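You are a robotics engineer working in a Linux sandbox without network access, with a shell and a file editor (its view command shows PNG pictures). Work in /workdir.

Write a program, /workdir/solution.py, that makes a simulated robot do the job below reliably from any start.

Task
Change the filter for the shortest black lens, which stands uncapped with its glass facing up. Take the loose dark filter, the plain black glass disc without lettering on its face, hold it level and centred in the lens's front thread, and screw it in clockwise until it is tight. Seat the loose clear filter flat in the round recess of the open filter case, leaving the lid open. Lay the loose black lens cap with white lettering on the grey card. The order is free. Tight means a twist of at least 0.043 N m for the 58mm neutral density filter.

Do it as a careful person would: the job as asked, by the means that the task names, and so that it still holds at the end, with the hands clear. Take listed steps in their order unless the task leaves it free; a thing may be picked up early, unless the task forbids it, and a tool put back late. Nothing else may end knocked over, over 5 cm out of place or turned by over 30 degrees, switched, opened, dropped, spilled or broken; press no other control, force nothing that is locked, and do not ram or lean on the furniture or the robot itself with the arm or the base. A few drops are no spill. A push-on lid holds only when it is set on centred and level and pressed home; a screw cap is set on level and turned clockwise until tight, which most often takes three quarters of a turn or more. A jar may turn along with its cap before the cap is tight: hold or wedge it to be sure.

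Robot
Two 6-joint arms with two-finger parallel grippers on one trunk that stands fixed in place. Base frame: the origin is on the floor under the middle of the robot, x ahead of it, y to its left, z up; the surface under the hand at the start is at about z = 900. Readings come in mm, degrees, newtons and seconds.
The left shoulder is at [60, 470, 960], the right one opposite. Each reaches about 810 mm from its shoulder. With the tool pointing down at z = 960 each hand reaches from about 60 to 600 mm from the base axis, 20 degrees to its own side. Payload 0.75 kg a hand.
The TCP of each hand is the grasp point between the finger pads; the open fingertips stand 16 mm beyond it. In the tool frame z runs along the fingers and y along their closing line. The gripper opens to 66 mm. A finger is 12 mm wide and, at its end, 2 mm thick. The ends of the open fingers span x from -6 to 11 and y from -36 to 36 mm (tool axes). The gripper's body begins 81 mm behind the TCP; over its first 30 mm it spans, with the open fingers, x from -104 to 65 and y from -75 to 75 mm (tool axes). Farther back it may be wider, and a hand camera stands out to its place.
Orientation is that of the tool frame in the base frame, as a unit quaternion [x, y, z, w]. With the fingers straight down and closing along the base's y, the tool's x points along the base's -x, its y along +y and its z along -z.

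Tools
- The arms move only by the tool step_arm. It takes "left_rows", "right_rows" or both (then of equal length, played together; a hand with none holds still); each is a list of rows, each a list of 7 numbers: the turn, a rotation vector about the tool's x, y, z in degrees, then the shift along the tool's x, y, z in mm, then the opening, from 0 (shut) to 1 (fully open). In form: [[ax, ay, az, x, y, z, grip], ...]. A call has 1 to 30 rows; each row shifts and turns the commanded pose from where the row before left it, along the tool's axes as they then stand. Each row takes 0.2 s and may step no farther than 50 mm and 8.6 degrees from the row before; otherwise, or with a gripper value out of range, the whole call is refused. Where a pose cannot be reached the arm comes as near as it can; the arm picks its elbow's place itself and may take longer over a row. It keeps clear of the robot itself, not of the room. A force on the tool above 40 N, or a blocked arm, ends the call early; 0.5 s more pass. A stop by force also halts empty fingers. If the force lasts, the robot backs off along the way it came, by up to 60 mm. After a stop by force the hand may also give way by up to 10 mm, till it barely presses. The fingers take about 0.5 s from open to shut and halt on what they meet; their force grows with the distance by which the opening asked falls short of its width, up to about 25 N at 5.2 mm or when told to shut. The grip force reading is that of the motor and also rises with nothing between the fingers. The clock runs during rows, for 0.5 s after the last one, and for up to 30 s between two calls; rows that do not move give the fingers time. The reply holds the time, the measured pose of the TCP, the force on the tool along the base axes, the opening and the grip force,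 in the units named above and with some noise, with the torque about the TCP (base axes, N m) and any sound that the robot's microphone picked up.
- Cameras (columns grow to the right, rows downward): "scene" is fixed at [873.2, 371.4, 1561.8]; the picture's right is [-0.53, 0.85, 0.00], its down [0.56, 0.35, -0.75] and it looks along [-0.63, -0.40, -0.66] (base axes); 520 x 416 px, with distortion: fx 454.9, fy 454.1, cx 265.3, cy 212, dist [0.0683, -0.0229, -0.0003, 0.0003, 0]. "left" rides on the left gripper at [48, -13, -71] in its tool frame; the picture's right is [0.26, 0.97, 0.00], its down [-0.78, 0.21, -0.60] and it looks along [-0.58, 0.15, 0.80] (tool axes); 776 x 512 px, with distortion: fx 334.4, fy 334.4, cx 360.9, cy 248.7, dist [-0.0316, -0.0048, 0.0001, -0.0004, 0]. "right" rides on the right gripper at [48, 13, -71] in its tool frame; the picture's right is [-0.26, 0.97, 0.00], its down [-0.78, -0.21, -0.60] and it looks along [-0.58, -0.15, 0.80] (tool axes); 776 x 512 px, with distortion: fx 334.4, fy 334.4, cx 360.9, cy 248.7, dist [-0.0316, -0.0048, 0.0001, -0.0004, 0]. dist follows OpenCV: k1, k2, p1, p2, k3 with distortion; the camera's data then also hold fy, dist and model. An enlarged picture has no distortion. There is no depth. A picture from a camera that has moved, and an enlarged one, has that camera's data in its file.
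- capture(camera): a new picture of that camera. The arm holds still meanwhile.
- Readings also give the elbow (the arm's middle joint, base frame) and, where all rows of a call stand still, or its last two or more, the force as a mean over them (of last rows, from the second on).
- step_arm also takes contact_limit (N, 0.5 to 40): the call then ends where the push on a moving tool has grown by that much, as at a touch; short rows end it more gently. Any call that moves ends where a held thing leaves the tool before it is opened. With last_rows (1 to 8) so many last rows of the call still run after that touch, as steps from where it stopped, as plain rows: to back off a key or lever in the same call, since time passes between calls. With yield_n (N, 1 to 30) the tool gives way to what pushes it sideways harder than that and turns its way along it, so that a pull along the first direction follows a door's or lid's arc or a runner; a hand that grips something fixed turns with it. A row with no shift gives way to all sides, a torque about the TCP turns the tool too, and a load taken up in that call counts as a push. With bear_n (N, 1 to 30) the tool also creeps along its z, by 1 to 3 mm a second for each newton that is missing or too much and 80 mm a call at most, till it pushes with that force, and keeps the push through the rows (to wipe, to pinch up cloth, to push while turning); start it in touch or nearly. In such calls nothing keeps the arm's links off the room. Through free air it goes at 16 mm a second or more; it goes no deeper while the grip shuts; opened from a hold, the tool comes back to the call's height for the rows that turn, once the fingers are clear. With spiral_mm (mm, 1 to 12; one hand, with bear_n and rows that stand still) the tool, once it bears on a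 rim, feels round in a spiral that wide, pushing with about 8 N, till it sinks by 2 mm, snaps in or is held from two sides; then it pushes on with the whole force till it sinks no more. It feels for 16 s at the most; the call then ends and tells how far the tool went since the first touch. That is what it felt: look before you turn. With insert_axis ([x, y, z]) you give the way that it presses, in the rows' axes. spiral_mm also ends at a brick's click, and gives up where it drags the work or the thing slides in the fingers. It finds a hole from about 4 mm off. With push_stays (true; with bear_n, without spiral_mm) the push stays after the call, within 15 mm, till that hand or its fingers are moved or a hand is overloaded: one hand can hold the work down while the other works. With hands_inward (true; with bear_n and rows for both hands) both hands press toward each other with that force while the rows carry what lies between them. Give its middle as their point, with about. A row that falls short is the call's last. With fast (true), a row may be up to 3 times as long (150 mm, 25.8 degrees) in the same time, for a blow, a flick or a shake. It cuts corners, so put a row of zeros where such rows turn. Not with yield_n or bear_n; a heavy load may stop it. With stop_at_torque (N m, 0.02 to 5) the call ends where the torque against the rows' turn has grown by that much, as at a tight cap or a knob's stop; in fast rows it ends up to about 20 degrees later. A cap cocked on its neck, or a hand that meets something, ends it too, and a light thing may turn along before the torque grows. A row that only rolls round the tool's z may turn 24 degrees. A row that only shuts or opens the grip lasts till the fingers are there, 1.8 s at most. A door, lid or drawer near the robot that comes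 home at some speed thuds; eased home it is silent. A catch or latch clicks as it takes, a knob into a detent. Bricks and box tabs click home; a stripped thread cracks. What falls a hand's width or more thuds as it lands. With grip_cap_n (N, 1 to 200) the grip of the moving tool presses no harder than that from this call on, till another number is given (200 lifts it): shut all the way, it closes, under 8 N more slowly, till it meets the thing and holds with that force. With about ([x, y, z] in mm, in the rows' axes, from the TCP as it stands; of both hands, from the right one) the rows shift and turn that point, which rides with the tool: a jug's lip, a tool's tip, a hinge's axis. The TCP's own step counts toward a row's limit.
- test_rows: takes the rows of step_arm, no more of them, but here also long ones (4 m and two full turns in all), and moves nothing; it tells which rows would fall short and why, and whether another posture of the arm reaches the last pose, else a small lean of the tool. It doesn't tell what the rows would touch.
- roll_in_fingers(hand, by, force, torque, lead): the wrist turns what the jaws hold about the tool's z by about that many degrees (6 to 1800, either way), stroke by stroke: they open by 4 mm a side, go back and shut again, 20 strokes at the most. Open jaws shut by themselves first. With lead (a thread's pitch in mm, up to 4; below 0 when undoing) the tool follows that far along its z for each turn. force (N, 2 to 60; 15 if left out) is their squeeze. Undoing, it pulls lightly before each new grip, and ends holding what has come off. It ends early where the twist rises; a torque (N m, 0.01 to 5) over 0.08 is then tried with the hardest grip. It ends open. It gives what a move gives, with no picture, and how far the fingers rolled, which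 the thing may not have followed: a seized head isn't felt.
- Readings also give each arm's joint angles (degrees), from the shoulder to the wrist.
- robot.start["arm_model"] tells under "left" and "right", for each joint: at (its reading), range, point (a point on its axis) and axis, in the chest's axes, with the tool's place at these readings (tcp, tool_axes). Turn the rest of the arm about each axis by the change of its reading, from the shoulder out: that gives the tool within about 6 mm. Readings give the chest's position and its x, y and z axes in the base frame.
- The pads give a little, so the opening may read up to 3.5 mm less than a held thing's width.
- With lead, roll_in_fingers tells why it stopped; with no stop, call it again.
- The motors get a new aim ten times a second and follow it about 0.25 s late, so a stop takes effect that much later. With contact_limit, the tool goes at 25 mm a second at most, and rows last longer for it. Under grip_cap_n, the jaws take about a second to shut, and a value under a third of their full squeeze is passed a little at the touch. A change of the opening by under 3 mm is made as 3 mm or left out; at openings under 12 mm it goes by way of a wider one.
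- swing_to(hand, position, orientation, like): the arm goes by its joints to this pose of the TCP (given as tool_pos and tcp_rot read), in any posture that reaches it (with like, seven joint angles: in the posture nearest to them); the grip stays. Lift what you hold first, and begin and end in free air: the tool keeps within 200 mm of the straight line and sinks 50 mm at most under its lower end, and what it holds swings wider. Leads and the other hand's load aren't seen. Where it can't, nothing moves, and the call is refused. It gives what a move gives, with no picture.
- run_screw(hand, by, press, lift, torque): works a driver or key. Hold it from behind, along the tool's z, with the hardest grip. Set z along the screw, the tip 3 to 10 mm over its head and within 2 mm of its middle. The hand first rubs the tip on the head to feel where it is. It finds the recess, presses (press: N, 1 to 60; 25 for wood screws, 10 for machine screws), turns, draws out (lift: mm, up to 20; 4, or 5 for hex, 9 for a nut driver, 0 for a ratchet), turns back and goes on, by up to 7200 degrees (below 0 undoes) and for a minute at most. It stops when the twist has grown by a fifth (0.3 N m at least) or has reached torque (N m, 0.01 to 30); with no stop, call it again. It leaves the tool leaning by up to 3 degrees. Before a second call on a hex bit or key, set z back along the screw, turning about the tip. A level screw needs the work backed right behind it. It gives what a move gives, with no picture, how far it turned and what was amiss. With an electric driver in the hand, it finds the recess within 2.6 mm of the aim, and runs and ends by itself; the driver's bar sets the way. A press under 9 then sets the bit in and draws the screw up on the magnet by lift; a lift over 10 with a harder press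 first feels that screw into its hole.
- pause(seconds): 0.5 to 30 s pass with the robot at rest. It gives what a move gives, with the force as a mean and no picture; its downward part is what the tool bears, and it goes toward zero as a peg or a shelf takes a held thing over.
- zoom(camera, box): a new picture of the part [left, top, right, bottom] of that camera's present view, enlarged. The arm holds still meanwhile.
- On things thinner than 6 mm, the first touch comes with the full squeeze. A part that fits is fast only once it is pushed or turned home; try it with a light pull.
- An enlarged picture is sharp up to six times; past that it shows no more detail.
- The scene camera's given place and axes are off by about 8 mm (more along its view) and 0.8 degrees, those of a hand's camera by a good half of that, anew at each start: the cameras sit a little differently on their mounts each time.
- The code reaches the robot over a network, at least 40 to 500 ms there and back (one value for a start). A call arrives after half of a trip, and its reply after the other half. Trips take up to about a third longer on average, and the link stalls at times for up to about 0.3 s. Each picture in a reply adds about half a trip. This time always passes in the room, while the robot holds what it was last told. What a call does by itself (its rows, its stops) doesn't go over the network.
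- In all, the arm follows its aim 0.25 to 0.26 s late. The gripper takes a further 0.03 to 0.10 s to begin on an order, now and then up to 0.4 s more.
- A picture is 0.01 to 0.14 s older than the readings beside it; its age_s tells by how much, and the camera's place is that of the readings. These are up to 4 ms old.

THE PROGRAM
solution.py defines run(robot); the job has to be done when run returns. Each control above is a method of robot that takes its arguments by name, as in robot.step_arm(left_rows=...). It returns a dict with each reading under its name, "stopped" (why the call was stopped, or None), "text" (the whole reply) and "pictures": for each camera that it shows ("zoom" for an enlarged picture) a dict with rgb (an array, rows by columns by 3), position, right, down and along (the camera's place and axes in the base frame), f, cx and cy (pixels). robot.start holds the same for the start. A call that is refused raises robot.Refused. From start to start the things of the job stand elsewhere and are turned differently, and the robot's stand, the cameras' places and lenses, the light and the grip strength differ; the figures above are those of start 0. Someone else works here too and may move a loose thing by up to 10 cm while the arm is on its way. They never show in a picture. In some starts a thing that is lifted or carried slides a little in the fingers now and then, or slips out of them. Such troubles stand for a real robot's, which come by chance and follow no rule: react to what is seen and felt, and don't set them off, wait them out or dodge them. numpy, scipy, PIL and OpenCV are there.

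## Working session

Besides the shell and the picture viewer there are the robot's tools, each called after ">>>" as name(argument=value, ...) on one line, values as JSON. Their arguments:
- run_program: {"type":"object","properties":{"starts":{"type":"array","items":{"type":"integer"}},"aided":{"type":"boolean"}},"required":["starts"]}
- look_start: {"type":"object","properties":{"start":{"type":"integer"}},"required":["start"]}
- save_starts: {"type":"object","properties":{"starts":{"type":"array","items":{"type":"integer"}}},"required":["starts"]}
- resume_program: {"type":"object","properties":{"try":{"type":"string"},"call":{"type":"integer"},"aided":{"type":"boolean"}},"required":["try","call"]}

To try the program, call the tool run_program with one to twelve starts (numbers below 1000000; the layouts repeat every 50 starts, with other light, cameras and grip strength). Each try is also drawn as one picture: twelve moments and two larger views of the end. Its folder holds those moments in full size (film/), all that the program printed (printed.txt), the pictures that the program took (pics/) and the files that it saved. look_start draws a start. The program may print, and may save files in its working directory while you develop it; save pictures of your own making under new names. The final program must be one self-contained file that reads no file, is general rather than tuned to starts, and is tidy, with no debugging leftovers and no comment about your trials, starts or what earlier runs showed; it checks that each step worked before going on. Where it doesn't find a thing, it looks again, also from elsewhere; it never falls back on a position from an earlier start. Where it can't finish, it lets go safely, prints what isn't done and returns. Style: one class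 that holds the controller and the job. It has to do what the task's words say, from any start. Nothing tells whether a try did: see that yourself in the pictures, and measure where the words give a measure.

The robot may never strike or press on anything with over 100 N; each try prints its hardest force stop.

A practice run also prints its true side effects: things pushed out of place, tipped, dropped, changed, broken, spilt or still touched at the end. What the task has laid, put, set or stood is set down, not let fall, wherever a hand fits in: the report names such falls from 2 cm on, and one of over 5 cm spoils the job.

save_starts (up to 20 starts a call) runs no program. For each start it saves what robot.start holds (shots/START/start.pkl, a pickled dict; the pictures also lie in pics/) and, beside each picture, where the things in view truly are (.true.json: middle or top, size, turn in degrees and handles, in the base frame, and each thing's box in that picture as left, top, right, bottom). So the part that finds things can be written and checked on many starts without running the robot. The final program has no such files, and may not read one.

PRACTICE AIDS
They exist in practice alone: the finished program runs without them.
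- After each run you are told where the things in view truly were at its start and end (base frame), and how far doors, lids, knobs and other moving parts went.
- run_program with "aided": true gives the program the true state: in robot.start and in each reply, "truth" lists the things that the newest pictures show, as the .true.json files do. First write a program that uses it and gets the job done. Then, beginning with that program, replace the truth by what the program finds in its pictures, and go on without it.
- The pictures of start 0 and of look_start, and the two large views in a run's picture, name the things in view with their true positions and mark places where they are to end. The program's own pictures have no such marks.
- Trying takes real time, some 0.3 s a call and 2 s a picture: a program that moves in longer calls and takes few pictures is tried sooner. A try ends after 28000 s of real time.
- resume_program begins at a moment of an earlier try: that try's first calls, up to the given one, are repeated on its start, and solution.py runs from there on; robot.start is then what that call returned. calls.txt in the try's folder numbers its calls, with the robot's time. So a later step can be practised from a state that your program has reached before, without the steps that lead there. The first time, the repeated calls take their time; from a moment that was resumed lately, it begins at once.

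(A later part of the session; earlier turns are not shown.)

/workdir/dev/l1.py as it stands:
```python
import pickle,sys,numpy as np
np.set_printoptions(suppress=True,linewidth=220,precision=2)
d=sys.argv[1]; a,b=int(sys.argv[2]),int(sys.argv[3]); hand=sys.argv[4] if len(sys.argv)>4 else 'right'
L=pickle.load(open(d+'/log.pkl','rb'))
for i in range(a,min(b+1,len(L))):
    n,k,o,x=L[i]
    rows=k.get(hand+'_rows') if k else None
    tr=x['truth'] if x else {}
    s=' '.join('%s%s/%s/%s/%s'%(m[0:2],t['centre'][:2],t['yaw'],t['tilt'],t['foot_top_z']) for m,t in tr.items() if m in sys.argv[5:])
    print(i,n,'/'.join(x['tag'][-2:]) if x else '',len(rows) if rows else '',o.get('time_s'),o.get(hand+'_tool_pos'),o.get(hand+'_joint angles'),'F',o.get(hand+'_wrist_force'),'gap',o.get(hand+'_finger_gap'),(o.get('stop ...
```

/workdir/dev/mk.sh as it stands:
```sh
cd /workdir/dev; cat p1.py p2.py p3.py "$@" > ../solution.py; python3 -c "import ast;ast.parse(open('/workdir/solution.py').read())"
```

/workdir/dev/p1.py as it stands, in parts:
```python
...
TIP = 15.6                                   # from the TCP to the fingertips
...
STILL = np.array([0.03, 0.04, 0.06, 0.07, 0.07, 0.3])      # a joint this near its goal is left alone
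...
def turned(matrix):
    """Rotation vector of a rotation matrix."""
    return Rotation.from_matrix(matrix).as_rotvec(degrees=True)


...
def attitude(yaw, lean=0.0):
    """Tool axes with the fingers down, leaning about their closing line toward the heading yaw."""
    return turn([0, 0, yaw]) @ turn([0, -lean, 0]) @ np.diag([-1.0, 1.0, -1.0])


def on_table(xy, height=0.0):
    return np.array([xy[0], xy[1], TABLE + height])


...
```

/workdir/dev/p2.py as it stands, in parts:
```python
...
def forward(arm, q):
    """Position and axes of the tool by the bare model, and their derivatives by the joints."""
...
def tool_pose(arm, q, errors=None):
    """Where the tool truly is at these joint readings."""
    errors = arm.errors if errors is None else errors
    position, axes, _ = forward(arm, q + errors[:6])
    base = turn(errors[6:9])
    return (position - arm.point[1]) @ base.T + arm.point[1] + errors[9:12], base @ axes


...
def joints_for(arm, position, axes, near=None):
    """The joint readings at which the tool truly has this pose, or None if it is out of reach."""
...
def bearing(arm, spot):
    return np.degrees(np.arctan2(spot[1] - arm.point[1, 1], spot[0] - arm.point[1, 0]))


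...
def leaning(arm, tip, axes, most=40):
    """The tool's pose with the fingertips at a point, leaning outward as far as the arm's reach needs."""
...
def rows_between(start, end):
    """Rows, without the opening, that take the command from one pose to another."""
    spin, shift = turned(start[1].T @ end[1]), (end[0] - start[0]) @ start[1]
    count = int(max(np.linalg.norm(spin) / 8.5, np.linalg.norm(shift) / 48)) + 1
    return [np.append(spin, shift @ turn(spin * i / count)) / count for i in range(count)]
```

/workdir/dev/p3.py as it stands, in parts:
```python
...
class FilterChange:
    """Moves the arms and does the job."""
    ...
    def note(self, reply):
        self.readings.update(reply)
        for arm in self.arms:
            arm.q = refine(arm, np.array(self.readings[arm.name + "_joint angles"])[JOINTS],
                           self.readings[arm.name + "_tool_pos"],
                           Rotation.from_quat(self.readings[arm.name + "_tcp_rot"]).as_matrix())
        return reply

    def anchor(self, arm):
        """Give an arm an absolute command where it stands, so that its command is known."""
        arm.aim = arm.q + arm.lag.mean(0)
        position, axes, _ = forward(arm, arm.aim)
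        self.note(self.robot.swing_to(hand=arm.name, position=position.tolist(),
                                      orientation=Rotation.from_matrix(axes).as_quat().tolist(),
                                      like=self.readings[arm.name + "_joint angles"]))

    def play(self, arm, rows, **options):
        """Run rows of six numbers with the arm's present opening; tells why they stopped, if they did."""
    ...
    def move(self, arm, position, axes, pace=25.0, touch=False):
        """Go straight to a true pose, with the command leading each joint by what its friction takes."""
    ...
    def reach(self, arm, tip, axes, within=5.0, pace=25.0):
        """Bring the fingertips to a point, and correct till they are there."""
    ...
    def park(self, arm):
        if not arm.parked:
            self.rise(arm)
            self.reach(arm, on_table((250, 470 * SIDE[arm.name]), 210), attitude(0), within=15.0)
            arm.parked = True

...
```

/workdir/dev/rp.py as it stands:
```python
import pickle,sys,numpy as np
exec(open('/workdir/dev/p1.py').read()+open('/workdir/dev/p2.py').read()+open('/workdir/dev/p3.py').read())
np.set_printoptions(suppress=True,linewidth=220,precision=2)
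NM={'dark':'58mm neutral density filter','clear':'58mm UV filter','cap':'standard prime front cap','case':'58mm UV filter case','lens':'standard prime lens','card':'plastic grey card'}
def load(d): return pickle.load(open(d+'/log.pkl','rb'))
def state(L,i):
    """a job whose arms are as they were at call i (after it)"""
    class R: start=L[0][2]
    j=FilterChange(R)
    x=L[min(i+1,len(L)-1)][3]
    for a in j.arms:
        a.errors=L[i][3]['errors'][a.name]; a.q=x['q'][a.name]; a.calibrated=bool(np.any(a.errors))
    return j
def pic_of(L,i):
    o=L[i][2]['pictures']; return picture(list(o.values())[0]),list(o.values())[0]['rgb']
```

View /workdir/v/m.png

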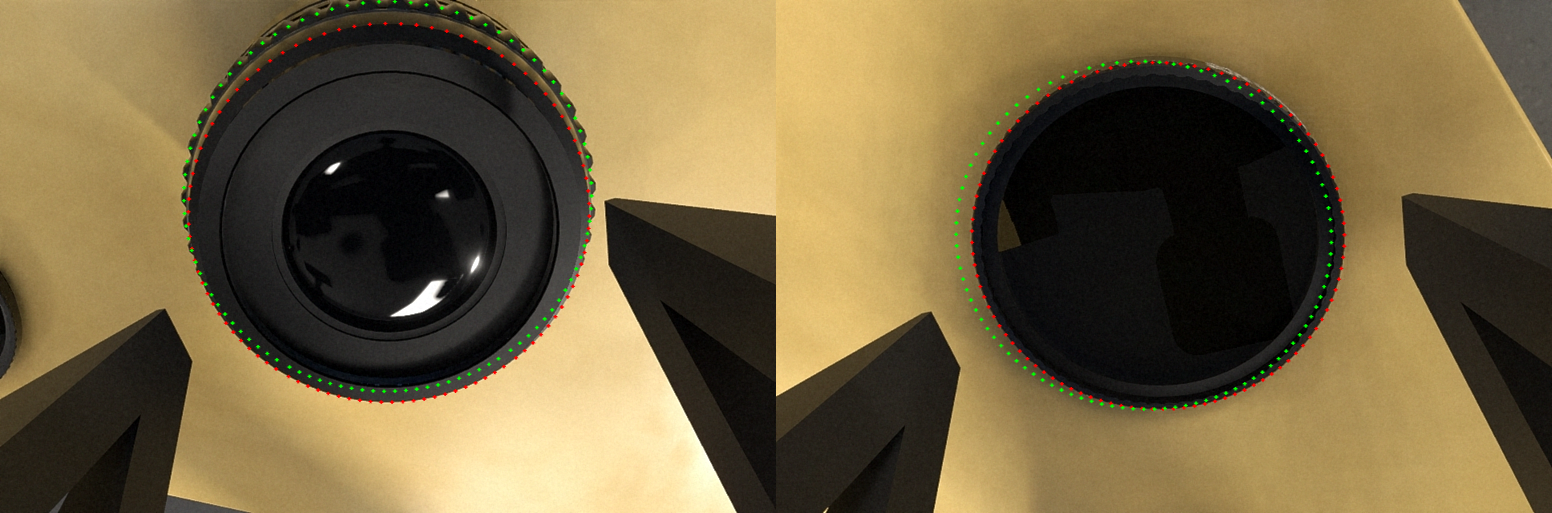

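```bash
cd /workdir && cat > dev/f3.py <<'E'
exec(open('/workdir/dev/rp.py').read())
for d in sys.argv[1:]:
  L=load(d)
  for hand in ('left','right'):
    last=None; E=[];G=[]
    for i,(n,k,o,x) in enumerate(L):
        if hand+'_tool_pos' in o: last=o
        for key,p in o.get('pictures',{}).items():
            if key==hand or (key=='zoom' and k['camera']==hand):
                T=Rotation.from_quat(last[hand+'_tcp_rot']).as_matrix(); ax=np.array([p['right'],p['down'],p['along']]).T
                e=(np.array(p['position'])-last[hand+'_tool_pos'])@T; g=T.T@ax
                if not G: g0=Rotation.from_matrix(g).as_matrix()
                G.append(g)
                if len(G)<6 or len(G)%6==0: print(hand,i,n,e,turned(Rotation.from_matrix(g).as_matrix()@g0.T),p.get('age_s'))
print(L[0][2].keys()); print({k:v for k,v in L[0][2]['pictures']['right'].items() if k!='rgb'})
i=[i for i,l in enumerate(L) if l[0]=='zoom'][0]; print(L[i][2].keys()); print({k:v for k,v in L[i][2]['pictures']['zoom'].items() if k!='rgb'}); print(L[i][2]['text'][:600])
print(L[0][2]['text'][:3000])
E
python3 dev/f3.py runs/021_start0
```

```text
left 0 start [ 49.55 -13.24 -71.77] [0. 0. 0.] 0.03
left 5 capture [ 49.49 -13.29 -71.55] [-0.02  0.09 -0.03] 0.022
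left 7 capture [ 49.59 -13.28 -71.45] [-0.02  0.18  0.01] 0.033
left 11 capture [ 49.55 -14.13 -71.7 ] [-0.01  0.07 -0.02] 0.038
left 13 zoom [ 48.46 -14.31 -71.7 ] [ 0.02  0.08 -0.06] 0.02
left 14 capture [ 48.38 -14.38 -71.6 ] [ 0.03  0.09 -0.06] 0.029
left 24 capture [ 48.43 -14.45 -71.6 ] [ 0.03  0.04 -0.06] 0.036
left 33 capture [ 49.71 -12.04 -71.57] [ 0.08  0.01 -0.06] 0.023
left 201 capture [ 48.75 -14.64 -71.71] [0.01 0.03 0.01] 0.023
left 274 capture [ 48.24 -14.34 -71.83] [-0.1   0.01  0.  ] 0.02
left 436 capture [ 49.83 -13.36 -71.29] [-0.07  0.1   0.03] 0.034
right 0 start [ 49.44  12.53 -71.8 ] [0. 0. 0.] 0.036
right 38 capture [ 49.67  12.89 -71.44] [-0.03 -0.01  0.05] 0.026
right 40 zoom [ 49.52  13.18 -71.69] [-0.05  0.09  0.02] 0.03
right 41 capture [ 49.52  13.18 -71.69] [-0.05  0.08  0.02] 0.043
right 42 zoom [ 49.43  13.13 -71.79] [-0.05  0.07  0.03] 0.024
right 44 capture [ 46.76  13.97 -71.75] [ 0.01  0.07 -0.03] 0.02
right 54 capture [ 49.56  12.55 -71.92] [-0.09  0.08  0.02] 0.021
right 62 capture [ 47.73  14.29 -71.41] [-0.11 -0.01 -0.02] 0.044
right 77 capture [ 48.91  13.71 -71.72] [-0.1   0.1  -0.01] 0.045
right 105 zoom [ 48.89  13.54 -71.77] [-0.01  0.05  0.02] 0.047
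right 172 zoom [ 49.04  13.5  -72.67] [-0.08 -0.05 -0.05] 0.04
right 250 capture [ 49.73  13.02 -71.59] [-0.04  0.04 -0.12] 0.018
right 291 zoom [ 49.06  13.81 -70.23] [-0.1  -0.07 -0.  ] 0.034
right 341 zoom [ 46.84  12.11 -71.63] [-0.05  0.03 -0.02] 0.028
right 414 capture [ 49.77  12.59 -71.77] [-0.02  0.02 -0.06] 0.037
right 451 capture [ 49.5   12.17 -71.83] [-0.11  0.05 -0.07] 0.017
dict_keys(['stopped', 'text', 'time_s', 'left_tool_pos', 'left_tcp_rot', 'left_wrist_force', 'left_moment', 'left_finger_gap', 'left_grip_force', 'left_joint angles', 'left_elbow', 'right_tool_pos', 'right_tcp_rot', 'right_wrist_force', 'right_moment', 'right_finger_gap', 'right_grip_force', 'right_joint angles', 'right_elbow', 'chest position', 'chest axes', 'truth', 'pictures', 'arm_model'])
{'position': array([ 208.6, -119.5, 1220.6]), 'right': array([ 0.26,  0.97, -0.01]), 'down': array([ 0.78, -0.2 ,  0.6 ]), 'along': array([ 0.58, -0.16, -0.8 ]), 'f': 334.4, 'cx': 360.9, 'cy': 248.7, 'fy': 334.4, 'dist': array([-0.03, -0.  ,  0.  , -0.  ,  0.  ]), 'model': 'radial', 'age_s': 0.036}
dict_keys(['stopped', 'text', '1.83 times; it has an f, cx and cy of its own', 'truth', 'pictures'])
{'position': array([ 366.4,  122.3, 1089.7]), 'right': array([ 0.53,  0.85, -0.  ]), 'down': array([ 0.68, -0.43,  0.6 ]), 'along': array([ 0.5 , -0.32, -0.8 ]), 'f': 612.1, 'cx': 381.5, 'cy': 318.6, 'age_s': 0.02}
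1.83 times; it has an f, cx and cy of its own
time_s: 0.0
left_tool_pos: [283.7, 62.5, 1113.2]
left_tcp_rot: [0.001, 1.0, 0.006, -0.004]
left_wrist_force: [1.3, -3.4, 3.0]
left_moment: [0.1, 0.04, 0.0]
left_finger_gap: 66.0
left_grip_force: 0.1
left_joint angles: [61.2, 27.1, 0.0, 40.8, 0.0, 112.9, 61.1]
left_elbow: [150.9, 303.9, 1199.9]
right_tool_pos: [257.9, -132.6, 1148.8]
right_tcp_rot: [0.0, 1.0, -0.004, -0.001]
right_wrist_force: [0.0, -1.0, -1.7]
right_moment: [-0.04, -0.02, -0.01]
right_finger_gap: 66.0
right_grip_force: 0.1
right_joint angles: [59.7, 10.1, 0.0, 59.6, -0.1, 110.7, 59.6]
right_elbow: [116.1, -374.0, 1245.0]
chest position: [-0.0, -0.1, 960.1]
chest axes: [[1.0, -0.0002, 0.0], [0.0002, 1.0, 0.0], [0.0, 0.0, 1.0]]
```

```bash
cd /workdir && cat > dev/f3.py <<'E'
exec(open('/workdir/dev/rp.py').read())
for d in sys.argv[1:]:
  L=load(d)
  for hand in ('left','right'):
    last=None; A=[];B=[];I=[]
    for i,(n,k,o,x) in enumerate(L):
        if hand+'_tool_pos' in o: last=o
        for key,p in o.get('pictures',{}).items():
            if key==hand or (key=='zoom' and k['camera']==hand):
                T=Rotation.from_quat(last[hand+'_tcp_rot']).as_matrix()
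                A.append(np.hstack([T,np.eye(3)])); B.append(np.array(p['position'])-last[hand+'_tool_pos']); I.append((i,n))
    if len(A)<3: continue
    A=np.array(A);B=np.array(B)
    x=least_squares(lambda x:np.append((A@x-B).ravel(),0.01*x[3:]),np.zeros(6),loss='cauchy',f_scale=0.2).x
    r=B-A@x
    print(d,hand,x,'n',len(r),'rms',r.std(0))
    print('  ',[(I[k][0],r[k].round(1).tolist()) for k in np.where(np.linalg.norm(r,axis=1)>0.4)[0]])
E
python3 dev/f3.py runs/021_start0 runs/021_start5
```

```text
runs/021_start0 left [ 48.05 -12.65 -71.19  -1.62  -0.73   0.52] n 39 rms [0.22 0.17 0.18]
   [(17, [0.5, -0.2, 0.1]), (18, [0.5, -0.1, 0.1]), (22, [-0.1, 0.3, 0.3]), (30, [0.5, -0.2, 0.1]), (31, [0.6, -0.3, 0.1]), (352, [-0.2, 0.0, -0.4]), (430, [-0.1, -0.4, -0.3]), (436, [-0.2, 0.0, -0.5]), (439, [-0.1, 0.3, 0.5])]
runs/021_start0 right [ 48.08  12.77 -70.7   -1.5   -0.28   1.  ] n 69 rms [0.16 0.19 0.27]
   [(38, [-0.1, 0.4, -0.3]), (45, [-0.3, -0.1, 0.2]), (100, [-0.5, 0.1, 0.4]), (168, [0.1, 0.2, 0.5]), (172, [-0.1, -0.3, 0.6]), (195, [0.1, 0.2, 0.4]), (241, [-0.2, -0.2, -0.3]), (277, [0.2, 0.6, -0.2]), (283, [-0.4, 0.2, 0.2]), (291, [0.2, -0.2, -1.5]), (376, [-0.3, -0.5, 0.2]), (419, [-0.1, 0.2, 0.4])]
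runs/021_start5 left [ 48.05 -12.68 -71.03  -1.18  -1.29   0.74] n 99 rms [0.18 0.2  0.19]
   [(5, [-0.5, -0.5, -0.1]), (9, [0.3, -0.3, -0.1]), (16, [0.1, -0.1, 0.5]), (18, [0.1, 0.1, -0.4]), (19, [-0.1, 0.1, -0.4]), (32, [0.5, -0.2, -0.1]), (39, [-0.0, 0.1, 0.5]), (41, [0.3, -0.4, -0.0]), (45, [-0.2, -0.2, 0.3]), (48, [0.2, 0.3, 0.1]), (78, [0.3, -0.2, 0.2]), (87, [0.2, -0.0, -0.4]), (103, [0.1, -0.0, 0.5]), (106, [-0.4, -0.0, 0.2]), (116, [0.3, 0.6, -0.1]), (117, [0.2, 0.7, 0.1]), (120, [-0.3, 0.3, 0.1]), (130, [-0.2, -0.2, -0.4]), (133, [-0.1, 0.2, -0.4]), (142, [0.2, 0.5, 0.5]), (236, [-0.0, -0.1, 0.4]), (249, [-0.2, -0.2, -0.3])]
runs/021_start5 right [ 47.94  12.74 -67.41  -1.37  -0.97   4.42] n 17 rms [0.17 0.23 0.17]
   [(300, [0.4, 0.7, -0.1])]
```

```bash
cd /workdir && cut -c1-200 runs/021_start5/printed.txt | head -8; head -12 runs/021_start5/trace.txt | cut -c1-200; python3 dev/l1.py runs/021_start5 0 24 left clear
```

```text
calibrate_arms: stopped in row 12 (left hand): the force on the tool passed its limit at 40 N (the readings are from after the stop); the commanded pose is now the measured one
calibrate_arms: stopped in row 12 (left hand): the force on the tool passed its limit at 40 N (the readings are from after the stop); the commanded pose is now the measured one
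calibrate_arms: stopped in row 12 (left hand): the force on the tool passed its limit at 40 N (the readings are from after the stop); the commanded pose is now the measured one
calibrate_arms: stopped in row 12 (left hand): the force on the tool passed its limit at 40 N (the readings are from after the stop); the commanded pose is now the measured one
calibrate_arms: something is under the fingers
calibrate_arms: something is under the fingers
Not done: calibrate_arms
lay_cap: the arm didn't follow
  5 t  11  look left [1] -> clear,case 
  8 t  16  look left [1] -> clear,card 
 11 t  24  look left [1] -> clear 
 15 t  37  look left [1] -> clear,dark 
 18 t  44  look left [1] -> clear,card 
 21 t  49  look left [1] -> clear,case,lens,card 
 24 t  54  look left [1] -> case,card 
 26 t  59 survey left [24] -> !! stopped in row 12 (left hand): the force on the tool passed its limit at 40 N (the readings are from after the stop); the commanded pose is now the [0. 0. 0. 0. 0. 0. 
 29 t  66  look left [1] -> clear,case 
 31 t  70  look left [1] -> clear,card 
 34 t  78  look left [1] -> clear 
 38 t  90  look left [1] -> clear,dark 
0 start   0.0 [301.7, 185.3, 1115.5] [49.7, 4.1, 0.0, 74.3, 0.0, 102.1, 49.5] F [-0.1, -0.1, -0.2] gap 65.9  
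1 swing_to   1.0 [301.5, 185.5, 1115.6] [49.7, 4.1, 0.0, 74.2, 0.0, 102.2, 49.5] F [0.6, -0.2, -2.5] gap 65.9  cl[383.0, 161.0]/119.0/0/[900.0, 907.0]
2 swing_to   2.2 [301.6, 185.5, 1115.8] [49.7, 4.1, 0.0, 74.2, 0.0, 102.2, 49.5] F [0.7, -0.2, -1.8] gap 65.9  cl[383.0, 161.0]/119.0/0/[900.0, 907.0]
3 step_arm survey  9.0 [301.6, 185.8, 1116.5] [49.7, 4.1, 0.0, 74.1, 0.0, 102.2, 49.5] F [1.8, -1.4, -0.7] gap 65.9  cl[383.0, 161.0]/119.0/0/[900.0, 907.0]
4 step_arm survey 6 11.2 [259.8, 159.9, 1105.9] [57.1, 2.4, 0.0, 78.3, 0.2, 99.1, 56.9] F [11.1, -16.3, 9.8] gap 65.9  cl[383.0, 161.0]/119.0/0/[900.0, 907.0]
5 capture survey/look  None None None F None gap None  cl[383.0, 161.0]/119.0/0/[900.0, 907.0]
6 step_arm survey 12 15.5 [393.4, 136.3, 1021.1] [45.0, 22.7, 0.0, 66.0, 0.0, 91.0, 0.0] F [-15.5, 15.3, -7.3] gap 65.9  cl[383.0, 161.0]/119.0/0/[900.0, 907.0]
7 zoom survey  None None None F None gap None  cl[383.0, 161.0]/119.0/0/[900.0, 907.0]
8 capture survey/look  None None None F None gap None  cl[383.0, 161.0]/119.0/0/[900.0, 907.0]
9 zoom survey  None None None F None gap None  cl[383.0, 161.0]/119.0/0/[900.0, 907.0]
10 step_arm survey 25 23.8 [381.3, 133.5, 1017.3] [46.3, 21.9, 0.0, 68.0, 0.1, 90.6, 121.2] F [12.8, -12.6, 0.9] gap 65.9  cl[383.0, 161.0]/119.0/0/[900.0, 907.0]
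11 capture survey/look  None None None F None gap None  cl[383.0, 161.0]/119.0/0/[900.0, 907.0]
12 zoom survey  None None None F None gap None  cl[383.0, 161.0]/119.0/0/[900.0, 907.0]
13 step_arm survey 30 32.3 [396.3, 150.0, 1020.5] [43.7, 21.3, 0.0, 68.2, -0.2, 90.6, -52.9] F [4.1, -6.2, -2.9] gap 65.9  cl[383.0, 161.0]/119.0/0/[900.0, 907.0]
14 step_arm survey 17 36.6 [402.3, 153.7, 1024.3] [42.7, 21.1, 0.0, 67.8, 0.2, 90.4, -121.0] F [2.5, -4.1, -4.8] gap 65.9  cl[383.0, 161.0]/119.0/0/[900.0, 907.0]
15 capture survey/look  None None None F None gap None  cl[383.0, 161.0]/119.0/0/[900.0, 907.0]
16 zoom survey  None None None F None gap None  cl[383.0, 161.0]/119.0/0/[900.0, 907.0]
17 step_arm survey 25 44.2 [377.1, 158.0, 1020.3] [44.6, 7.2, 0.0, 89.9, -0.3, 68.3, 0.2] F [16.1, -13.9, 3.9] gap 65.9  cl[383.0, 161.0]/119.0/0/[900.0, 907.0]
18 capture survey/look  None None None F None gap None  cl[383.0, 161.0]/119.0/0/[900.0, 907.0]
19 zoom survey  None None None F None gap None  cl[383.0, 161.0]/119.0/0/[900.0, 907.0]
20 step_arm survey 9 48.6 [373.9, 192.9, 1086.0] [41.4, 12.6, 0.0, 68.6, 0.1, 99.1, -33.8] F [-14.2, 11.2, -10.2] gap 65.9  cl[383.0, 161.0]/119.0/0/[900.0, 907.0]
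21 capture survey/look  None None None F None gap None  cl[383.0, 161.0]/119.0/0/[900.0, 907.0]
22 zoom survey  None None None F None gap None  cl[383.0, 161.0]/119.0/0/[900.0, 907.0]
23 step_arm survey 14 54.1 [548.2, 237.1, 1018.4] [25.6, 45.9, 0.0, 26.3, -0.3, 108.2, -70.0] F [-30.2, 13.4, -10.8] gap 65.9  cl[383.0, 161.0]/119.0/0/[900.0, 907.0]
24 capture survey/look  None None None F None gap None  cl[383.0, 161.0]/119.0/0/[900.0, 907.0]
```

```bash
cd /workdir && python3 dev/l1.py runs/021_start5 25 29 left | cut -c1-250; python3 - <<'E'
import pickle,numpy as np
np.set_printoptions(suppress=True,linewidth=200,precision=2)
L=pickle.load(open('/workdir/runs/021_start5/log.pkl','rb'))
print(np.array(L[26][1]['left_rows'])[:,:6]); print(L[26][2]['text'][:1200])
for i,(n,k,o,x) in enumerate(L):
    if o.get('stopped'): print(i,o['stopped'][:70],o['left_tool_pos'],o['left_joint angles'],o['left_wrist_force'])
E
```

```text
25 zoom survey  None None None F None gap None  
26 step_arm survey 29 59.0 [540.9, 231.0, 1012.8] [26.4, 42.9, 0.0, 32.9, 0.2, 104.7, -31.3] F [-7.1, 3.0, -2.7] gap 65.9 stopped in row 12 (left hand): the force on the tool passed  
27 step_arm survey 21 64.1 [259.4, 165.0, 1105.5] [56.8, 1.7, 0.0, 79.2, 0.2, 99.2, 56.3] F [11.6, -15.7, 6.8] gap 65.9  
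28 step_arm survey 3 65.7 [260.2, 160.0, 1105.3] [57.0, 2.8, 0.0, 77.9, 0.2, 99.6, 57.1] F [-7.9, 14.4, -11.7] gap 65.9  
29 capture survey/look  None None None F None gap None  
[[ -2.01  -1.03  -0.15  -6.11  -2.07 -14.37]
 [  0.    -0.    -0.48  -0.03  -0.1   -0.01]
 [  0.    -0.    -1.42  -0.1   -0.3   -0.02]
 [  0.    -0.01  -2.35  -0.15  -0.5   -0.03]
 [  0.    -0.01  -3.24  -0.18  -0.69  -0.05]
 [  0.    -0.01  -4.09  -0.18  -0.89  -0.06]
 [  0.    -0.01  -4.89  -0.14  -1.07  -0.07]
 [  0.01  -0.01  -5.62  -0.05  -1.24  -0.08]
 [  0.01  -0.01  -6.27   0.07  -1.38  -0.09]
 [  0.01  -0.01  -6.84   0.24  -1.49  -0.1 ]
 [  0.01  -0.01  -7.31   0.45  -1.55  -0.11]
 [  0.02  -0.01  -7.69   0.67  -1.55  -0.12]
 [  0.02  -0.01  -7.96   0.9   -1.5   -0.12]
 [  0.02  -0.01  -8.13   1.12  -1.39  -0.12]
 [  0.02  -0.01  -8.18   1.32  -1.22  -0.12]
 [  0.02  -0.    -8.13   1.47  -1.01  -0.12]
 [  0.02   0.    -7.96   1.56  -0.78  -0.12]
 [  0.02   0.    -7.69   1.6   -0.54  -0.12]
 [  0.02   0.01  -7.31   1.57  -0.3   -0.11]
 [  0.02   0.01  -6.84   1.49  -0.1   -0.1 ]
 [  0.01   0.01  -6.27   1.37   0.08  -0.1 ]
 [  0.01   0.01  -5.61   1.21   0.2   -0.09]
 [  0.01   0.01  -4.89   1.03   0.28  -0.07]
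 [  0.01   0.01  -4.09   0.84   0.3   -0.06]
 [  0.01   0.01  -3.24   0.65   0.29  -0.05]
 [  0.     0.01  -2.35   0.46   0.23  -0.04]
 [  0.     0.    -1.42   0.27   0.15  -0.02]
 [  0.     0.    -0.48   0.09   0.05  -0.01]
 [  0.     0.     0.     0.     0.     0.  ]]
time_s: 59.0
left_tool_pos: [540.9, 231.0, 1012.8]
left_tcp_rot: [0.482, 0.876, -0.001, -0.005]
left_wrist_force: [-7.1, 3.0, -2.7]
left_moment: [0.15, 0.27, 0.06]
left_finger_gap: 65.9
left_grip_force: 0.0
left_joint angles: [26.4, 42.9, 0.0, 32.9, 0.2, 104.7, -31.3]
left_elbow: [282.0, 360.2, 1139.0]
right_tool_pos: [243.3, -469.8, 1129.1]
right_tcp_rot: [-0.001, 1.0, 0.001, 0.008]
right_wrist_force: [3.7, 0.3, 5.4]
right_moment: [0.01, 0.43, -0.01]
right_finger_gap: 65.9
right_grip_force: 0.0
right_joint angles: [0.0, -31.9, 0.0, 105.9, 0.1, 105.2, -0.1]
right_elbow: [-48.0, -470.0, 1246.1]
left joints allow a turn about the tool's z of: [140.0, -200.0]
chest position: [-0.0, -0.0, 960.0]
chest axes: [[1.0, 0.0, 0.0], [0.0, 1.0, 0.0], [0.0, 0.0, 1.0]]
stops so far: 1, the hardest at 40 N
stopped in row 12 (left hand): the force on the tool passed its limit at 40 N (the readings are from after the stop); the commanded pose is now the measured one
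26 stopped in row 12 (left hand): the force on the tool passed its limit  [540.9, 231.0, 1012.8] [26.4, 42.9, 0.0, 32.9, 0.2, 104.7, -31.3] [-7.1, 3.0, -2.7]
49 stopped in row 12 (left hand): the force on the tool passed its limit  [541.9, 229.7, 1013.8] [26.5, 43.4, 0.0, 31.9, 0.1, 105.0, -34.9] [-24.7, 11.4, -12.0]
72 stopped in row 12 (left hand): the force on the tool passed its limit  [541.4, 229.4, 1013.2] [26.6, 43.6, 0.0, 31.5, -0.2, 105.3, -36.7] [5.9, -4.1, 2.5]
96 stopped in row 12 (left hand): the force on the tool passed its limit  [541.6, 230.1, 1018.6] [26.5, 42.5, 0.0, 32.6, 0.0, 104.5, -36.7] [-22.8, 10.4, -11.6]
171 stopped (left hand): the force on the tool passed its limit at 40 N (t [253.9, -44.3, 1005.1] [69.1, 42.0, 0.0, 36.1, 0.6, 98.8, 3.4] [-8.9, 23.7, -10.1]
173 stopped (left hand): the force on the tool passed its limit at 40 N (t [235.1, -46.6, 994.9] [71.3, 43.4, 0.0, 35.5, -0.1, 100.6, 7.9] [5.3, -14.4, 7.8]
```

```bash
cd /workdir && cat tab.py | head -20; python3 - <<'E'
import pickle,numpy as np,sys
sys.path.insert(0,'/workdir')
np.set_printoptions(suppress=True,linewidth=200,precision=2)
L=pickle.load(open('/workdir/runs/021_start0/log.pkl','rb'))
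for i in (36,47,60,70,82,90,95,104,120,129,145,153,172,186,245,252,262,290,327,366,378,383,389,396,420,455):
    l=L[i][3]['lag']['right']; print(i,L[i][3]['q']['right'][1:3].round(0),'mean',l.mean(0),'half',np.ptp(l,axis=0)/2)
E
python3 - <<'E'
import sys,numpy as np,collections
sys.path.insert(0,'/workdir')
import json,glob
NM={'dark':'58mm neutral density filter','clear':'58mm UV filter','cap':'standard prime front cap','case':'58mm UV filter case','lens':'standard prime lens','card':'plastic grey card'}
def tr(s):
    out={}
    for f in glob.glob('/workdir/shots/%d/pics/*.true.json'%s):
        j=json.load(open(f)); j=j if isinstance(j,list) else j.get('things',j)
        for t in j:
            for n in NM:
                if isinstance(t,dict) and t.get('name')==NM[n] and 'centre' in t: out[n]=t
    return out
M=collections.defaultdict(list)
for s in range(50):
    T=tr(s)
    for n,z in (('lens',966),('dark',904),('clear',904),('case',907),('cap',904),('card',906)):
        if n in T:
            x,y=T[n]['centre'][:2]; m=max(605.9-np.sqrt((x-60)**2+(y-k)**2+(z+215.3-960)**2) for k in (470,-470)); M[n].append((round(m),s))
for n in M: print(n,sorted(M[n])[:22])
E
```

```text
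import json,pickle,glob,numpy as np
def truth(s):
    th={}
    for c in ['scene','left','right']:
        for t in json.load(open(f'/workdir/shots/{s}/pics/000_{c}.true.json'))['things']:
            if 'top' in t: th[t['name']+' top']=t
            else: th.setdefault(t['name'],t)
    return th
if __name__=='__main__':
  names=set()
  for s in range(60):
    th=truth(s); names|=set(th)
    f=lambda n: ('%4d %4d'%tuple(th[n]['centre'][:2]) if n in th else '   ?    ?')
    y=lambda n: ('%4d'%th[n]['yaw'] if n in th else '   ?')
    print('%2d'%s,'lens',f('standard prime lens'),'nd',f('58mm neutral density filter'),'cap',f('standard prime front cap'),'card',f('plastic grey card'),y('plastic grey card'),'uv',f('58mm UV filter'),'case',f('58mm UV filter case'),y('58mm UV filter case'),th['standard prime lens']['foot_top_z'])
  print(names)
36 [-32. 106.] mean [ 0.26 -0.37 -0.61 -0.23  0.17  0.34] half [0.17 1.05 0.65 0.2  0.5  0.3 ]
47 [22. 68.] mean [ 0.01 -1.18 -0.43 -0.12  0.02 -0.09] half [0.16 1.1  0.63 0.2  0.45 0.29]
60 [ 1. 96.] mean [-0.02 -0.9  -0.62 -0.12  0.4  -0.14] half [0.14 1.01 0.54 0.23 0.41 0.33]
70 [ -6. 107.] mean [ 0.21 -0.82 -0.52  0.04  0.16  0.04] half [0.14 0.98 0.52 0.21 0.36 0.33]
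82 [ -5. 121.] mean [ 0.1  -0.93 -0.46  0.23  0.15  0.06] half [0.17 0.97 0.51 0.18 0.37 0.34]
90 [49. 23.] mean [ 0.05 -1.12 -0.65  0.19  0.02  0.06] half [0.12 0.79 0.32 0.17 0.21 0.34]
95 [50. 24.] mean [ 0.04 -2.13 -0.89  0.1   0.18  0.06] half [0.12 0.79 0.35 0.15 0.21 0.34]
104 [49. 23.] mean [ 0.04 -1.3  -0.8   0.11  0.25  0.06] half [0.13 1.03 0.16 0.15 0.09 0.34]
120 [50. 38.] mean [ 0.06 -1.41 -1.12 -0.05  0.26  0.06] half [0.12 1.14 0.38 0.12 0.02 0.34]
129 [28. 79.] mean [-0.   -1.17 -1.02 -0.07  0.39 -0.19] half [0.12 1.18 0.44 0.11 0.15 0.27]
145 [25. 79.] mean [-0.01 -1.21 -0.94  0.05  0.19 -0.15] half [0.16 1.23 0.45 0.12 0.16 0.32]
153 [47. 27.] mean [-0.05 -0.93 -1.29 -0.14  0.55  0.35] half [0.16 1.19 0.4  0.07 0.1  0.34]
172 [26. 78.] mean [ 0.13 -1.58  0.01 -0.1  -0.47 -0.02] half [0.18 1.22 0.39 0.07 0.1  0.34]
186 [50. 37.] mean [ 0.02 -1.94  0.25  0.04 -0.43  0.3 ] half [0.15 1.18 0.29 0.05 0.11 0.28]
245 [25. 67.] mean [-0.06 -1.5   0.35  0.09 -0.35 -0.  ] half [0.18 0.92 0.24 0.02 0.26 0.29]
252 [22. 67.] mean [-0.04 -1.61  0.4   0.12 -0.52 -0.07] half [0.19 0.92 0.23 0.02 0.23 0.29]
262 [23. 67.] mean [ 0.01 -1.52  0.46  0.04 -0.52  0.05] half [0.15 0.95 0.28 0.09 0.25 0.34]
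290 [37. 58.] mean [ 0.12 -1.85  0.8   0.04 -0.68  0.25] half [0.18 0.99 0.23 0.13 0.19 0.33]
327 [36. 59.] mean [ 0.12 -1.95  0.74  0.04 -0.81  0.26] half [0.17 1.06 0.23 0.06 0.12 0.34]
366 [39. 40.] mean [ 0.27 -2.47  1.36  0.03 -0.89  0.46] half [0.19 1.19 0.38 0.09 0.25 0.34]
378 [25. 63.] mean [ 0.18 -1.9   0.45  0.11 -0.1   0.54] half [0.19 1.24 0.42 0.11 0.3  0.34]
383 [25. 70.] mean [ 0.17 -2.02  0.86  0.07 -0.45  0.54] half [0.17 1.22 0.35 0.13 0.25 0.34]
389 [25. 71.] mean [ 0.17 -2.    0.81  0.07 -0.4   0.54] half [0.17 1.23 0.33 0.13 0.23 0.34]
396 [25. 70.] mean [ 0.18 -2.28  0.78  0.07 -0.36  0.56] half [0.17 1.15 0.34 0.13 0.24 0.35]
420 [32. 35.] mean [ 0.16 -3.16  2.4   0.08 -1.17  1.54] half [0.2  1.21 0.39 0.14 0.28 0.41]
455 [ 5. 76.] mean [ 0.16 -2.57  1.63  0.11 -0.61  1.33] half [0.24 1.18 0.4  0.17 0.28 0.41]
lens [(11, 1), (11, 3), (11, 5), (11, 8), (11, 13), (11, 16), (11, 17), (11, 19), (11, 22), (11, 24), (11, 26), (11, 27), (11, 30), (11, 32), (11, 34), (11, 36), (11, 43), (18, 2), (18, 38), (48, 14), (48, 23), (48, 25)]
dark [(-11, 44), (50, 2), (50, 38), (58, 1), (58, 3), (58, 5), (58, 8), (58, 13), (58, 16), (58, 17), (58, 19), (58, 22), (58, 24), (58, 26), (58, 27), (58, 30), (58, 32), (58, 34), (58, 36), (58, 43), (75, 10), (75, 11)]
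clear [(-4, 7), (0, 28), (0, 42), (25, 31), (35, 48), (40, 10), (48, 33), (49, 9), (52, 11), (56, 29), (56, 40), (59, 18), (59, 35), (60, 37), (64, 6), (64, 46), (69, 20), (74, 2), (76, 15), (81, 4), (83, 39), (84, 12)]
case [(11, 47), (20, 20), (25, 12), (44, 22), (50, 38), (58, 5), (61, 42), (65, 7), (73, 30), (77, 0), (90, 11), (91, 43), (96, 6), (97, 14), (98, 45), (102, 17), (113, 16), (124, 29), (124, 36), (125, 19), (129, 10), (131, 2)]
cap [(89, 11), (100, 43), (105, 38), (119, 32), (130, 22), (131, 45), (133, 8), (139, 19), (146, 2), (149, 24), (152, 13), (156, 27), (158, 34), (159, 16), (160, 6), (167, 26), (167, 41), (169, 29), (175, 44), (176, 39), (179, 17), (183, 23)]
card [(-84, 28), (-74, 38), (-72, 17), (-72, 40), (-68, 43), (-67, 41), (-66, 46), (-65, 11), (-65, 25), (-61, 27), (-60, 1), (-60, 31), (-59, 35), (-58, 2), (-57, 30), (-54, 22), (-54, 36), (-53, 48), (-50, 10), (-48, 44), (-46, 21), (-46, 49)]
```

```bash
cd /workdir && cat > dev/x1.py <<'E'

import pickle
np.set_printoptions(suppress=True,linewidth=200,precision=2)
def run(robot):
    j=FilterChange(robot); rng=np.random.default_rng(1); out=[]
    for a in j.arms: j.anchor(a)
    j.park(j.arms[0]); arm=j.arms[1]
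    def small(position,axes,var):
        goal=joints_for(arm,position,axes); q0=arm.q.copy()
        way=np.sign(goal-q0)*(np.abs(goal-q0)>STILL); half=np.ptp(arm.lag,axis=0)/2
        lead=goal+arm.lag.mean(0)+way*half; rest=goal+arm.lag.mean(0)
        if var=='S':
            p,A,_=forward(arm,lead); arm.aim=lead
            j.note(robot.swing_to(hand=arm.name,position=p.tolist(),orientation=Rotation.from_matrix(A).as_quat().tolist(),like=j.readings['right_joint angles']))
            j.anchor(arm)
        else:
            rows=rows_between(forward(arm,arm.aim),forward(arm,lead))+[np.zeros(6)]*(3 if var=='B' else 7)+rows_between(forward(arm,lead),forward(arm,rest))
            arm.aim=rest; j.play(arm,rows)
        s=(goal-arm.q)*np.abs(way)
        out.append((var,q0,goal,arm.q.copy(),arm.lag.copy()))
        arm.lag+=s*np.where(way==[[-1],[1]],0.5,0.2); arm.lag.sort(0)
    for spot in ((400,-250),(380,-40)):
        axes=attitude(bearing(arm,spot))
        j.reach(arm,on_table(spot,110),attitude(bearing(arm,spot),8)); 
        pos=on_table(spot,90)-TIP*axes[:,2]; pos,axes=leaning(arm,on_table(spot,90),attitude(bearing(arm,spot),0 if spot[1]<-100 else 3))
        j.move(arm,pos,axes,10)
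        for var in 'ABCS':
            j.anchor(arm); E=[]
            for k in range(16):
                t=pos+rng.uniform(-1,1,3)*[1,1,1.5]
                if var=='A': j.move(arm,t,axes,5.0)
                else: small(t,axes,var)
                p,A=tool_pose(arm,arm.q); E.append(np.append(p+TIP*A[:,2]-t-TIP*axes[:,2],turned(A@axes.T)))
            E=np.array(E)[3:]
            print(spot,var,'rms',np.sqrt((E**2).mean(0)),'mean',E.mean(0)[:3],'half',np.ptp(arm.lag,axis=0)/2)
    pickle.dump(out,open('x1.pkl','wb'))
E
sh dev/mk.sh x1.py
```

```text
(no output)
```

>>> run_program(starts=[0,5], aided=true)

```text
start 0: the program crashed; ended at 13 s after 5 calls; force stops 0; side effects: none; picture: runs/022_start0/film.png
truly, at the start (base frame, mm): standard prime lens middle [380.0, -120.0, 936.0], turned -90.0 degrees; 58mm UV filter middle [405.0, 121.0, 903.0], turned 66.0 degrees; 58mm UV filter case top [511.0, 247.0, 903.0], turned -131.0 degrees; standard prime front cap middle [284.0, -168.0, 904.0], turned -169.0 degrees; plastic grey card middle [530.0, -71.0, 901.0], turned 84.0 degrees; standard lens focus ring middle [380.0, -120.0, 949.0], turned to 0.0 degrees (shut 0.0, open 110.0); standard prime rear cap middle [380.0, -120.0, 907.0], turned -90.0 degrees; 58mm neutral density filter middle [450.0, -220.0, 903.0], turned -90.0 degrees; 58mm UV filter case lid middle [451.0, 298.0, 905.0], turned to 175.0 degrees (shut 0.0, open 175.0); 58mm UV filter case middle [511.0, 247.0, 904.0], turned -131.0 degrees
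truly, at the end (base frame, mm): standard prime lens middle [380.0, -120.0, 936.0], turned -90.0 degrees; 58mm UV filter middle [405.0, 121.0, 903.0], turned 66.0 degrees; 58mm UV filter case top [511.0, 247.0, 903.0], turned -131.0 degrees; standard prime front cap middle [284.0, -168.0, 904.0], turned -169.0 degrees; plastic grey card middle [530.0, -71.0, 901.0], turned 84.0 degrees; standard prime focus switch middle [385.0, -158.0, 931.0], slid to 0.0 (shut 0.0, open 4.0); 58mm neutral density filter middle [450.0, -220.0, 903.0], turned -90.0 degrees; standard lens focus ring middle [380.0, -120.0, 949.0], turned to 0.0 degrees (shut 0.0, open 110.0); standard prime rear cap middle [380.0, -120.0, 907.0], turned -90.0 degrees; 58mm neutral density filter case lid middle [650.0, -227.0, 922.0], turned to -0.0 degrees (shut 0.0, open 175.0); 58mm neutral density filter case middle [652.0, -227.0, 913.0], turned -71.0 degrees; 77mm polarizing filter case lid middle [711.0, -205.0, 923.0], turned to -0.0 degrees (shut 0.0, open 175.0); 77mm polarizer ring middle [711.0, -205.0, 920.0], turned to -0.0 degrees (shut 0.0, open 360.0); 77mm polarizing filter middle [712.0, -205.0, 916.0], turned -56.0 degrees; 77mm polarizing filter case middle [713.0, -205.0, 914.0], turned -71.0 degrees; 58mm UV filter case lid middle [451.0, 298.0, 905.0], turned to 175.0 degrees (shut 0.0, open 175.0)
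truly, parts that move: standard lens focus ring turns from 0 (shut) to 110 (open) degrees: 0 at the start, 0 to 0 on the way, 0 at the end; 58mm UV filter case lid turns from 0 (shut) to 175 (open) degrees: 175 at the start, 175 to 175 on the way, 175 at the end; 58mm neutral density filter case lid turns from 0 (shut) to 175 (open) degrees: -0 at the start, -0 to -0 on the way, -0 at the end; 77mm polarizing filter case lid turns from 0 (shut) to 175 (open) degrees: -0 at the start, -0 to -0 on the way, -0 at the end; 77mm polarizer ring turns from 0 (shut) to 360 (open) degrees: -0 at the start, -0 to -0 on the way, -0 at the end; 77mm UV filter case lid turns from 0 (shut) to 175 (open) degrees: -0 at the start, -0 to -0 on the way, -0 at the end; standard prime focus switch slides from 0 (shut) to 4 (open) mm: 0 at the start, 0 to 0 on the way, 0 at the end
Traceback (most recent call last):
  File "solution.py", line 1025, in run
    j.move(arm,pos,axes,10)
    ~~~~~~^^^^^^^^^^^^^^^^^
  File "solution.py", line 598, in move
    raise Setback("something is under the fingers")
<run_path>.Setback: something is under the fingers

start 5: the program ran to its end; ended at 308 s after 175 calls; force stops 0; side effects: none; picture: runs/022_start5/film.png
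truly, at the start (base frame, mm): standard prime lens middle [380.0, -20.0, 936.0], turned -90.0 degrees; 58mm UV filter middle [383.0, 161.0, 903.0], turned 119.0 degrees; 58mm UV filter case top [539.0, 259.0, 903.0], turned 117.0 degrees; standard prime front cap middle [272.0, -144.0, 904.0], turned 51.0 degrees; plastic grey card middle [514.0, 94.0, 901.0], turned -114.0 degrees; standard lens focus ring middle [380.0, -20.0, 949.0], turned to 0.0 degrees (shut 0.0, open 110.0); standard prime rear cap middle [380.0, -20.0, 907.0], turned -90.0 degrees; 58mm neutral density filter middle [450.0, -120.0, 903.0], turned -90.0 degrees; 58mm UV filter case middle [539.0, 259.0, 904.0], turned 117.0 degrees; 58mm UV filter case lid middle [609.0, 295.0, 905.0], turned to 175.0 degrees (shut 0.0, open 175.0); 58mm neutral density filter case lid middle [650.0, -127.0, 922.0], turned to -0.0 degrees (shut 0.0, open 175.0); 58mm neutral density filter case middle [652.0, -126.0, 913.0], turned -71.0 degrees
truly, at the end (base frame, mm): standard prime lens middle [380.0, -20.0, 936.0], turned -90.0 degrees; 58mm UV filter middle [383.0, 161.0, 903.0], turned 119.0 degrees; 58mm UV filter case top [539.0, 259.0, 903.0], turned 117.0 degrees; standard prime front cap middle [272.0, -144.0, 904.0], turned 51.0 degrees; plastic grey card middle [514.0, 94.0, 901.0], turned -114.0 degrees; standard lens focus ring middle [380.0, -20.0, 949.0], turned to 0.0 degrees (shut 0.0, open 110.0); standard prime focus switch middle [385.0, -58.0, 931.0], slid to 0.0 (shut 0.0, open 4.0); standard prime rear cap middle [380.0, -20.0, 907.0], turned -90.0 degrees; 58mm neutral density filter middle [450.0, -120.0, 903.0], turned -90.0 degrees; 58mm neutral density filter case lid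 middle [650.0, -127.0, 922.0], turned to -0.0 degrees (shut 0.0, open 175.0); 58mm neutral density filter case middle [652.0, -126.0, 913.0], turned -71.0 degrees; 77mm polarizing filter case lid middle [711.0, -105.0, 923.0], turned to -0.0 degrees (shut 0.0, open 175.0); 77mm polarizer ring middle [711.0, -105.0, 920.0], turned to -0.0 degrees (shut 0.0, open 360.0); 77mm polarizing filter middle [712.0, -105.0, 916.0], turned -56.0 degrees; 77mm polarizing filter case middle [713.0, -105.0, 914.0], turned -71.0 degrees; 58mm UV filter case middle [539.0, 259.0, 904.0], turned 117.0 degrees
truly, parts that move: standard lens focus ring turns from 0 (shut) to 110 (open) degrees: 0 at the start, 0 to 0 on the way, 0 at the end; 58mm UV filter case lid turns from 0 (shut) to 175 (open) degrees: 175 at the start, 175 to 175 on the way, 175 at the end; 58mm neutral density filter case lid turns from 0 (shut) to 175 (open) degrees: -0 at the start, -0 to -0 on the way, -0 at the end; 77mm polarizing filter case lid turns from 0 (shut) to 175 (open) degrees: -0 at the start, -0 to -0 on the way, -0 at the end; 77mm polarizer ring turns from 0 (shut) to 360 (open) degrees: -0 at the start, -0 to -0 on the way, -0 at the end; wide lens focus ring turns from 0 (shut) to 110 (open) degrees: 0 at the start, 0 to 0 on the way, 0 at the end; 77mm UV filter case lid turns from 0 (shut) to 175 (open) degrees: -0 at the start, -0 to -0 on the way, -0 at the end; standard prime focus switch slides from 0 (shut) to 4 (open) mm: 0 at the start, 0 to 0 on the way, 0 at the end
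(400, -250) A rms [0.67 0.76 0.89 0.12 0.18 0.23] mean [0.01 0.17 0.14] half [0.15 1.08 0.58 0.21 0.29 0.31]
(400, -250) B rms [0.57 0.53 0.67 0.1  0.09 0.04] mean [ 0.03 -0.14 -0.16] half [0.09 1.02 0.41 0.14 0.13 0.27]
(400, -250) C rms [0.71 0.51 0.76 0.09 0.12 0.03] mean [ 0.17 -0.12  0.05] half [0.06 1.   0.32 0.12 0.02 0.27]
(400, -250) S rms [0.39 0.41 0.59 0.12 0.11 0.09] mean [ 0.08 -0.09 -0.05] half [0.1  1.03 0.37 0.14 0.06 0.27]
(380, -40) A rms [0.55 0.6  1.64 0.23 0.16 0.08] mean [0.25 0.32 0.18] half [0.11 1.21 0.42 0.1  0.11 0.27]
(380, -40) B rms [0.54 0.61 2.   0.16 0.14 0.07] mean [-0.02 -0.11 -0.02] half [0.1  1.17 0.08 0.1  0.01 0.27]
(380, -40) C rms [0.67 0.51 2.03 0.22 0.16 0.09] mean [-0.12 -0.09 -0.16] half [0.13 1.18 0.22 0.12 0.17 0.27]
(380, -40) S rms [0.46 0.58 1.09 0.15 0.12 0.06] mean [-0.    0.03  0.25] half [0.11 1.19 0.2  0.06 0.02 0.27]
```

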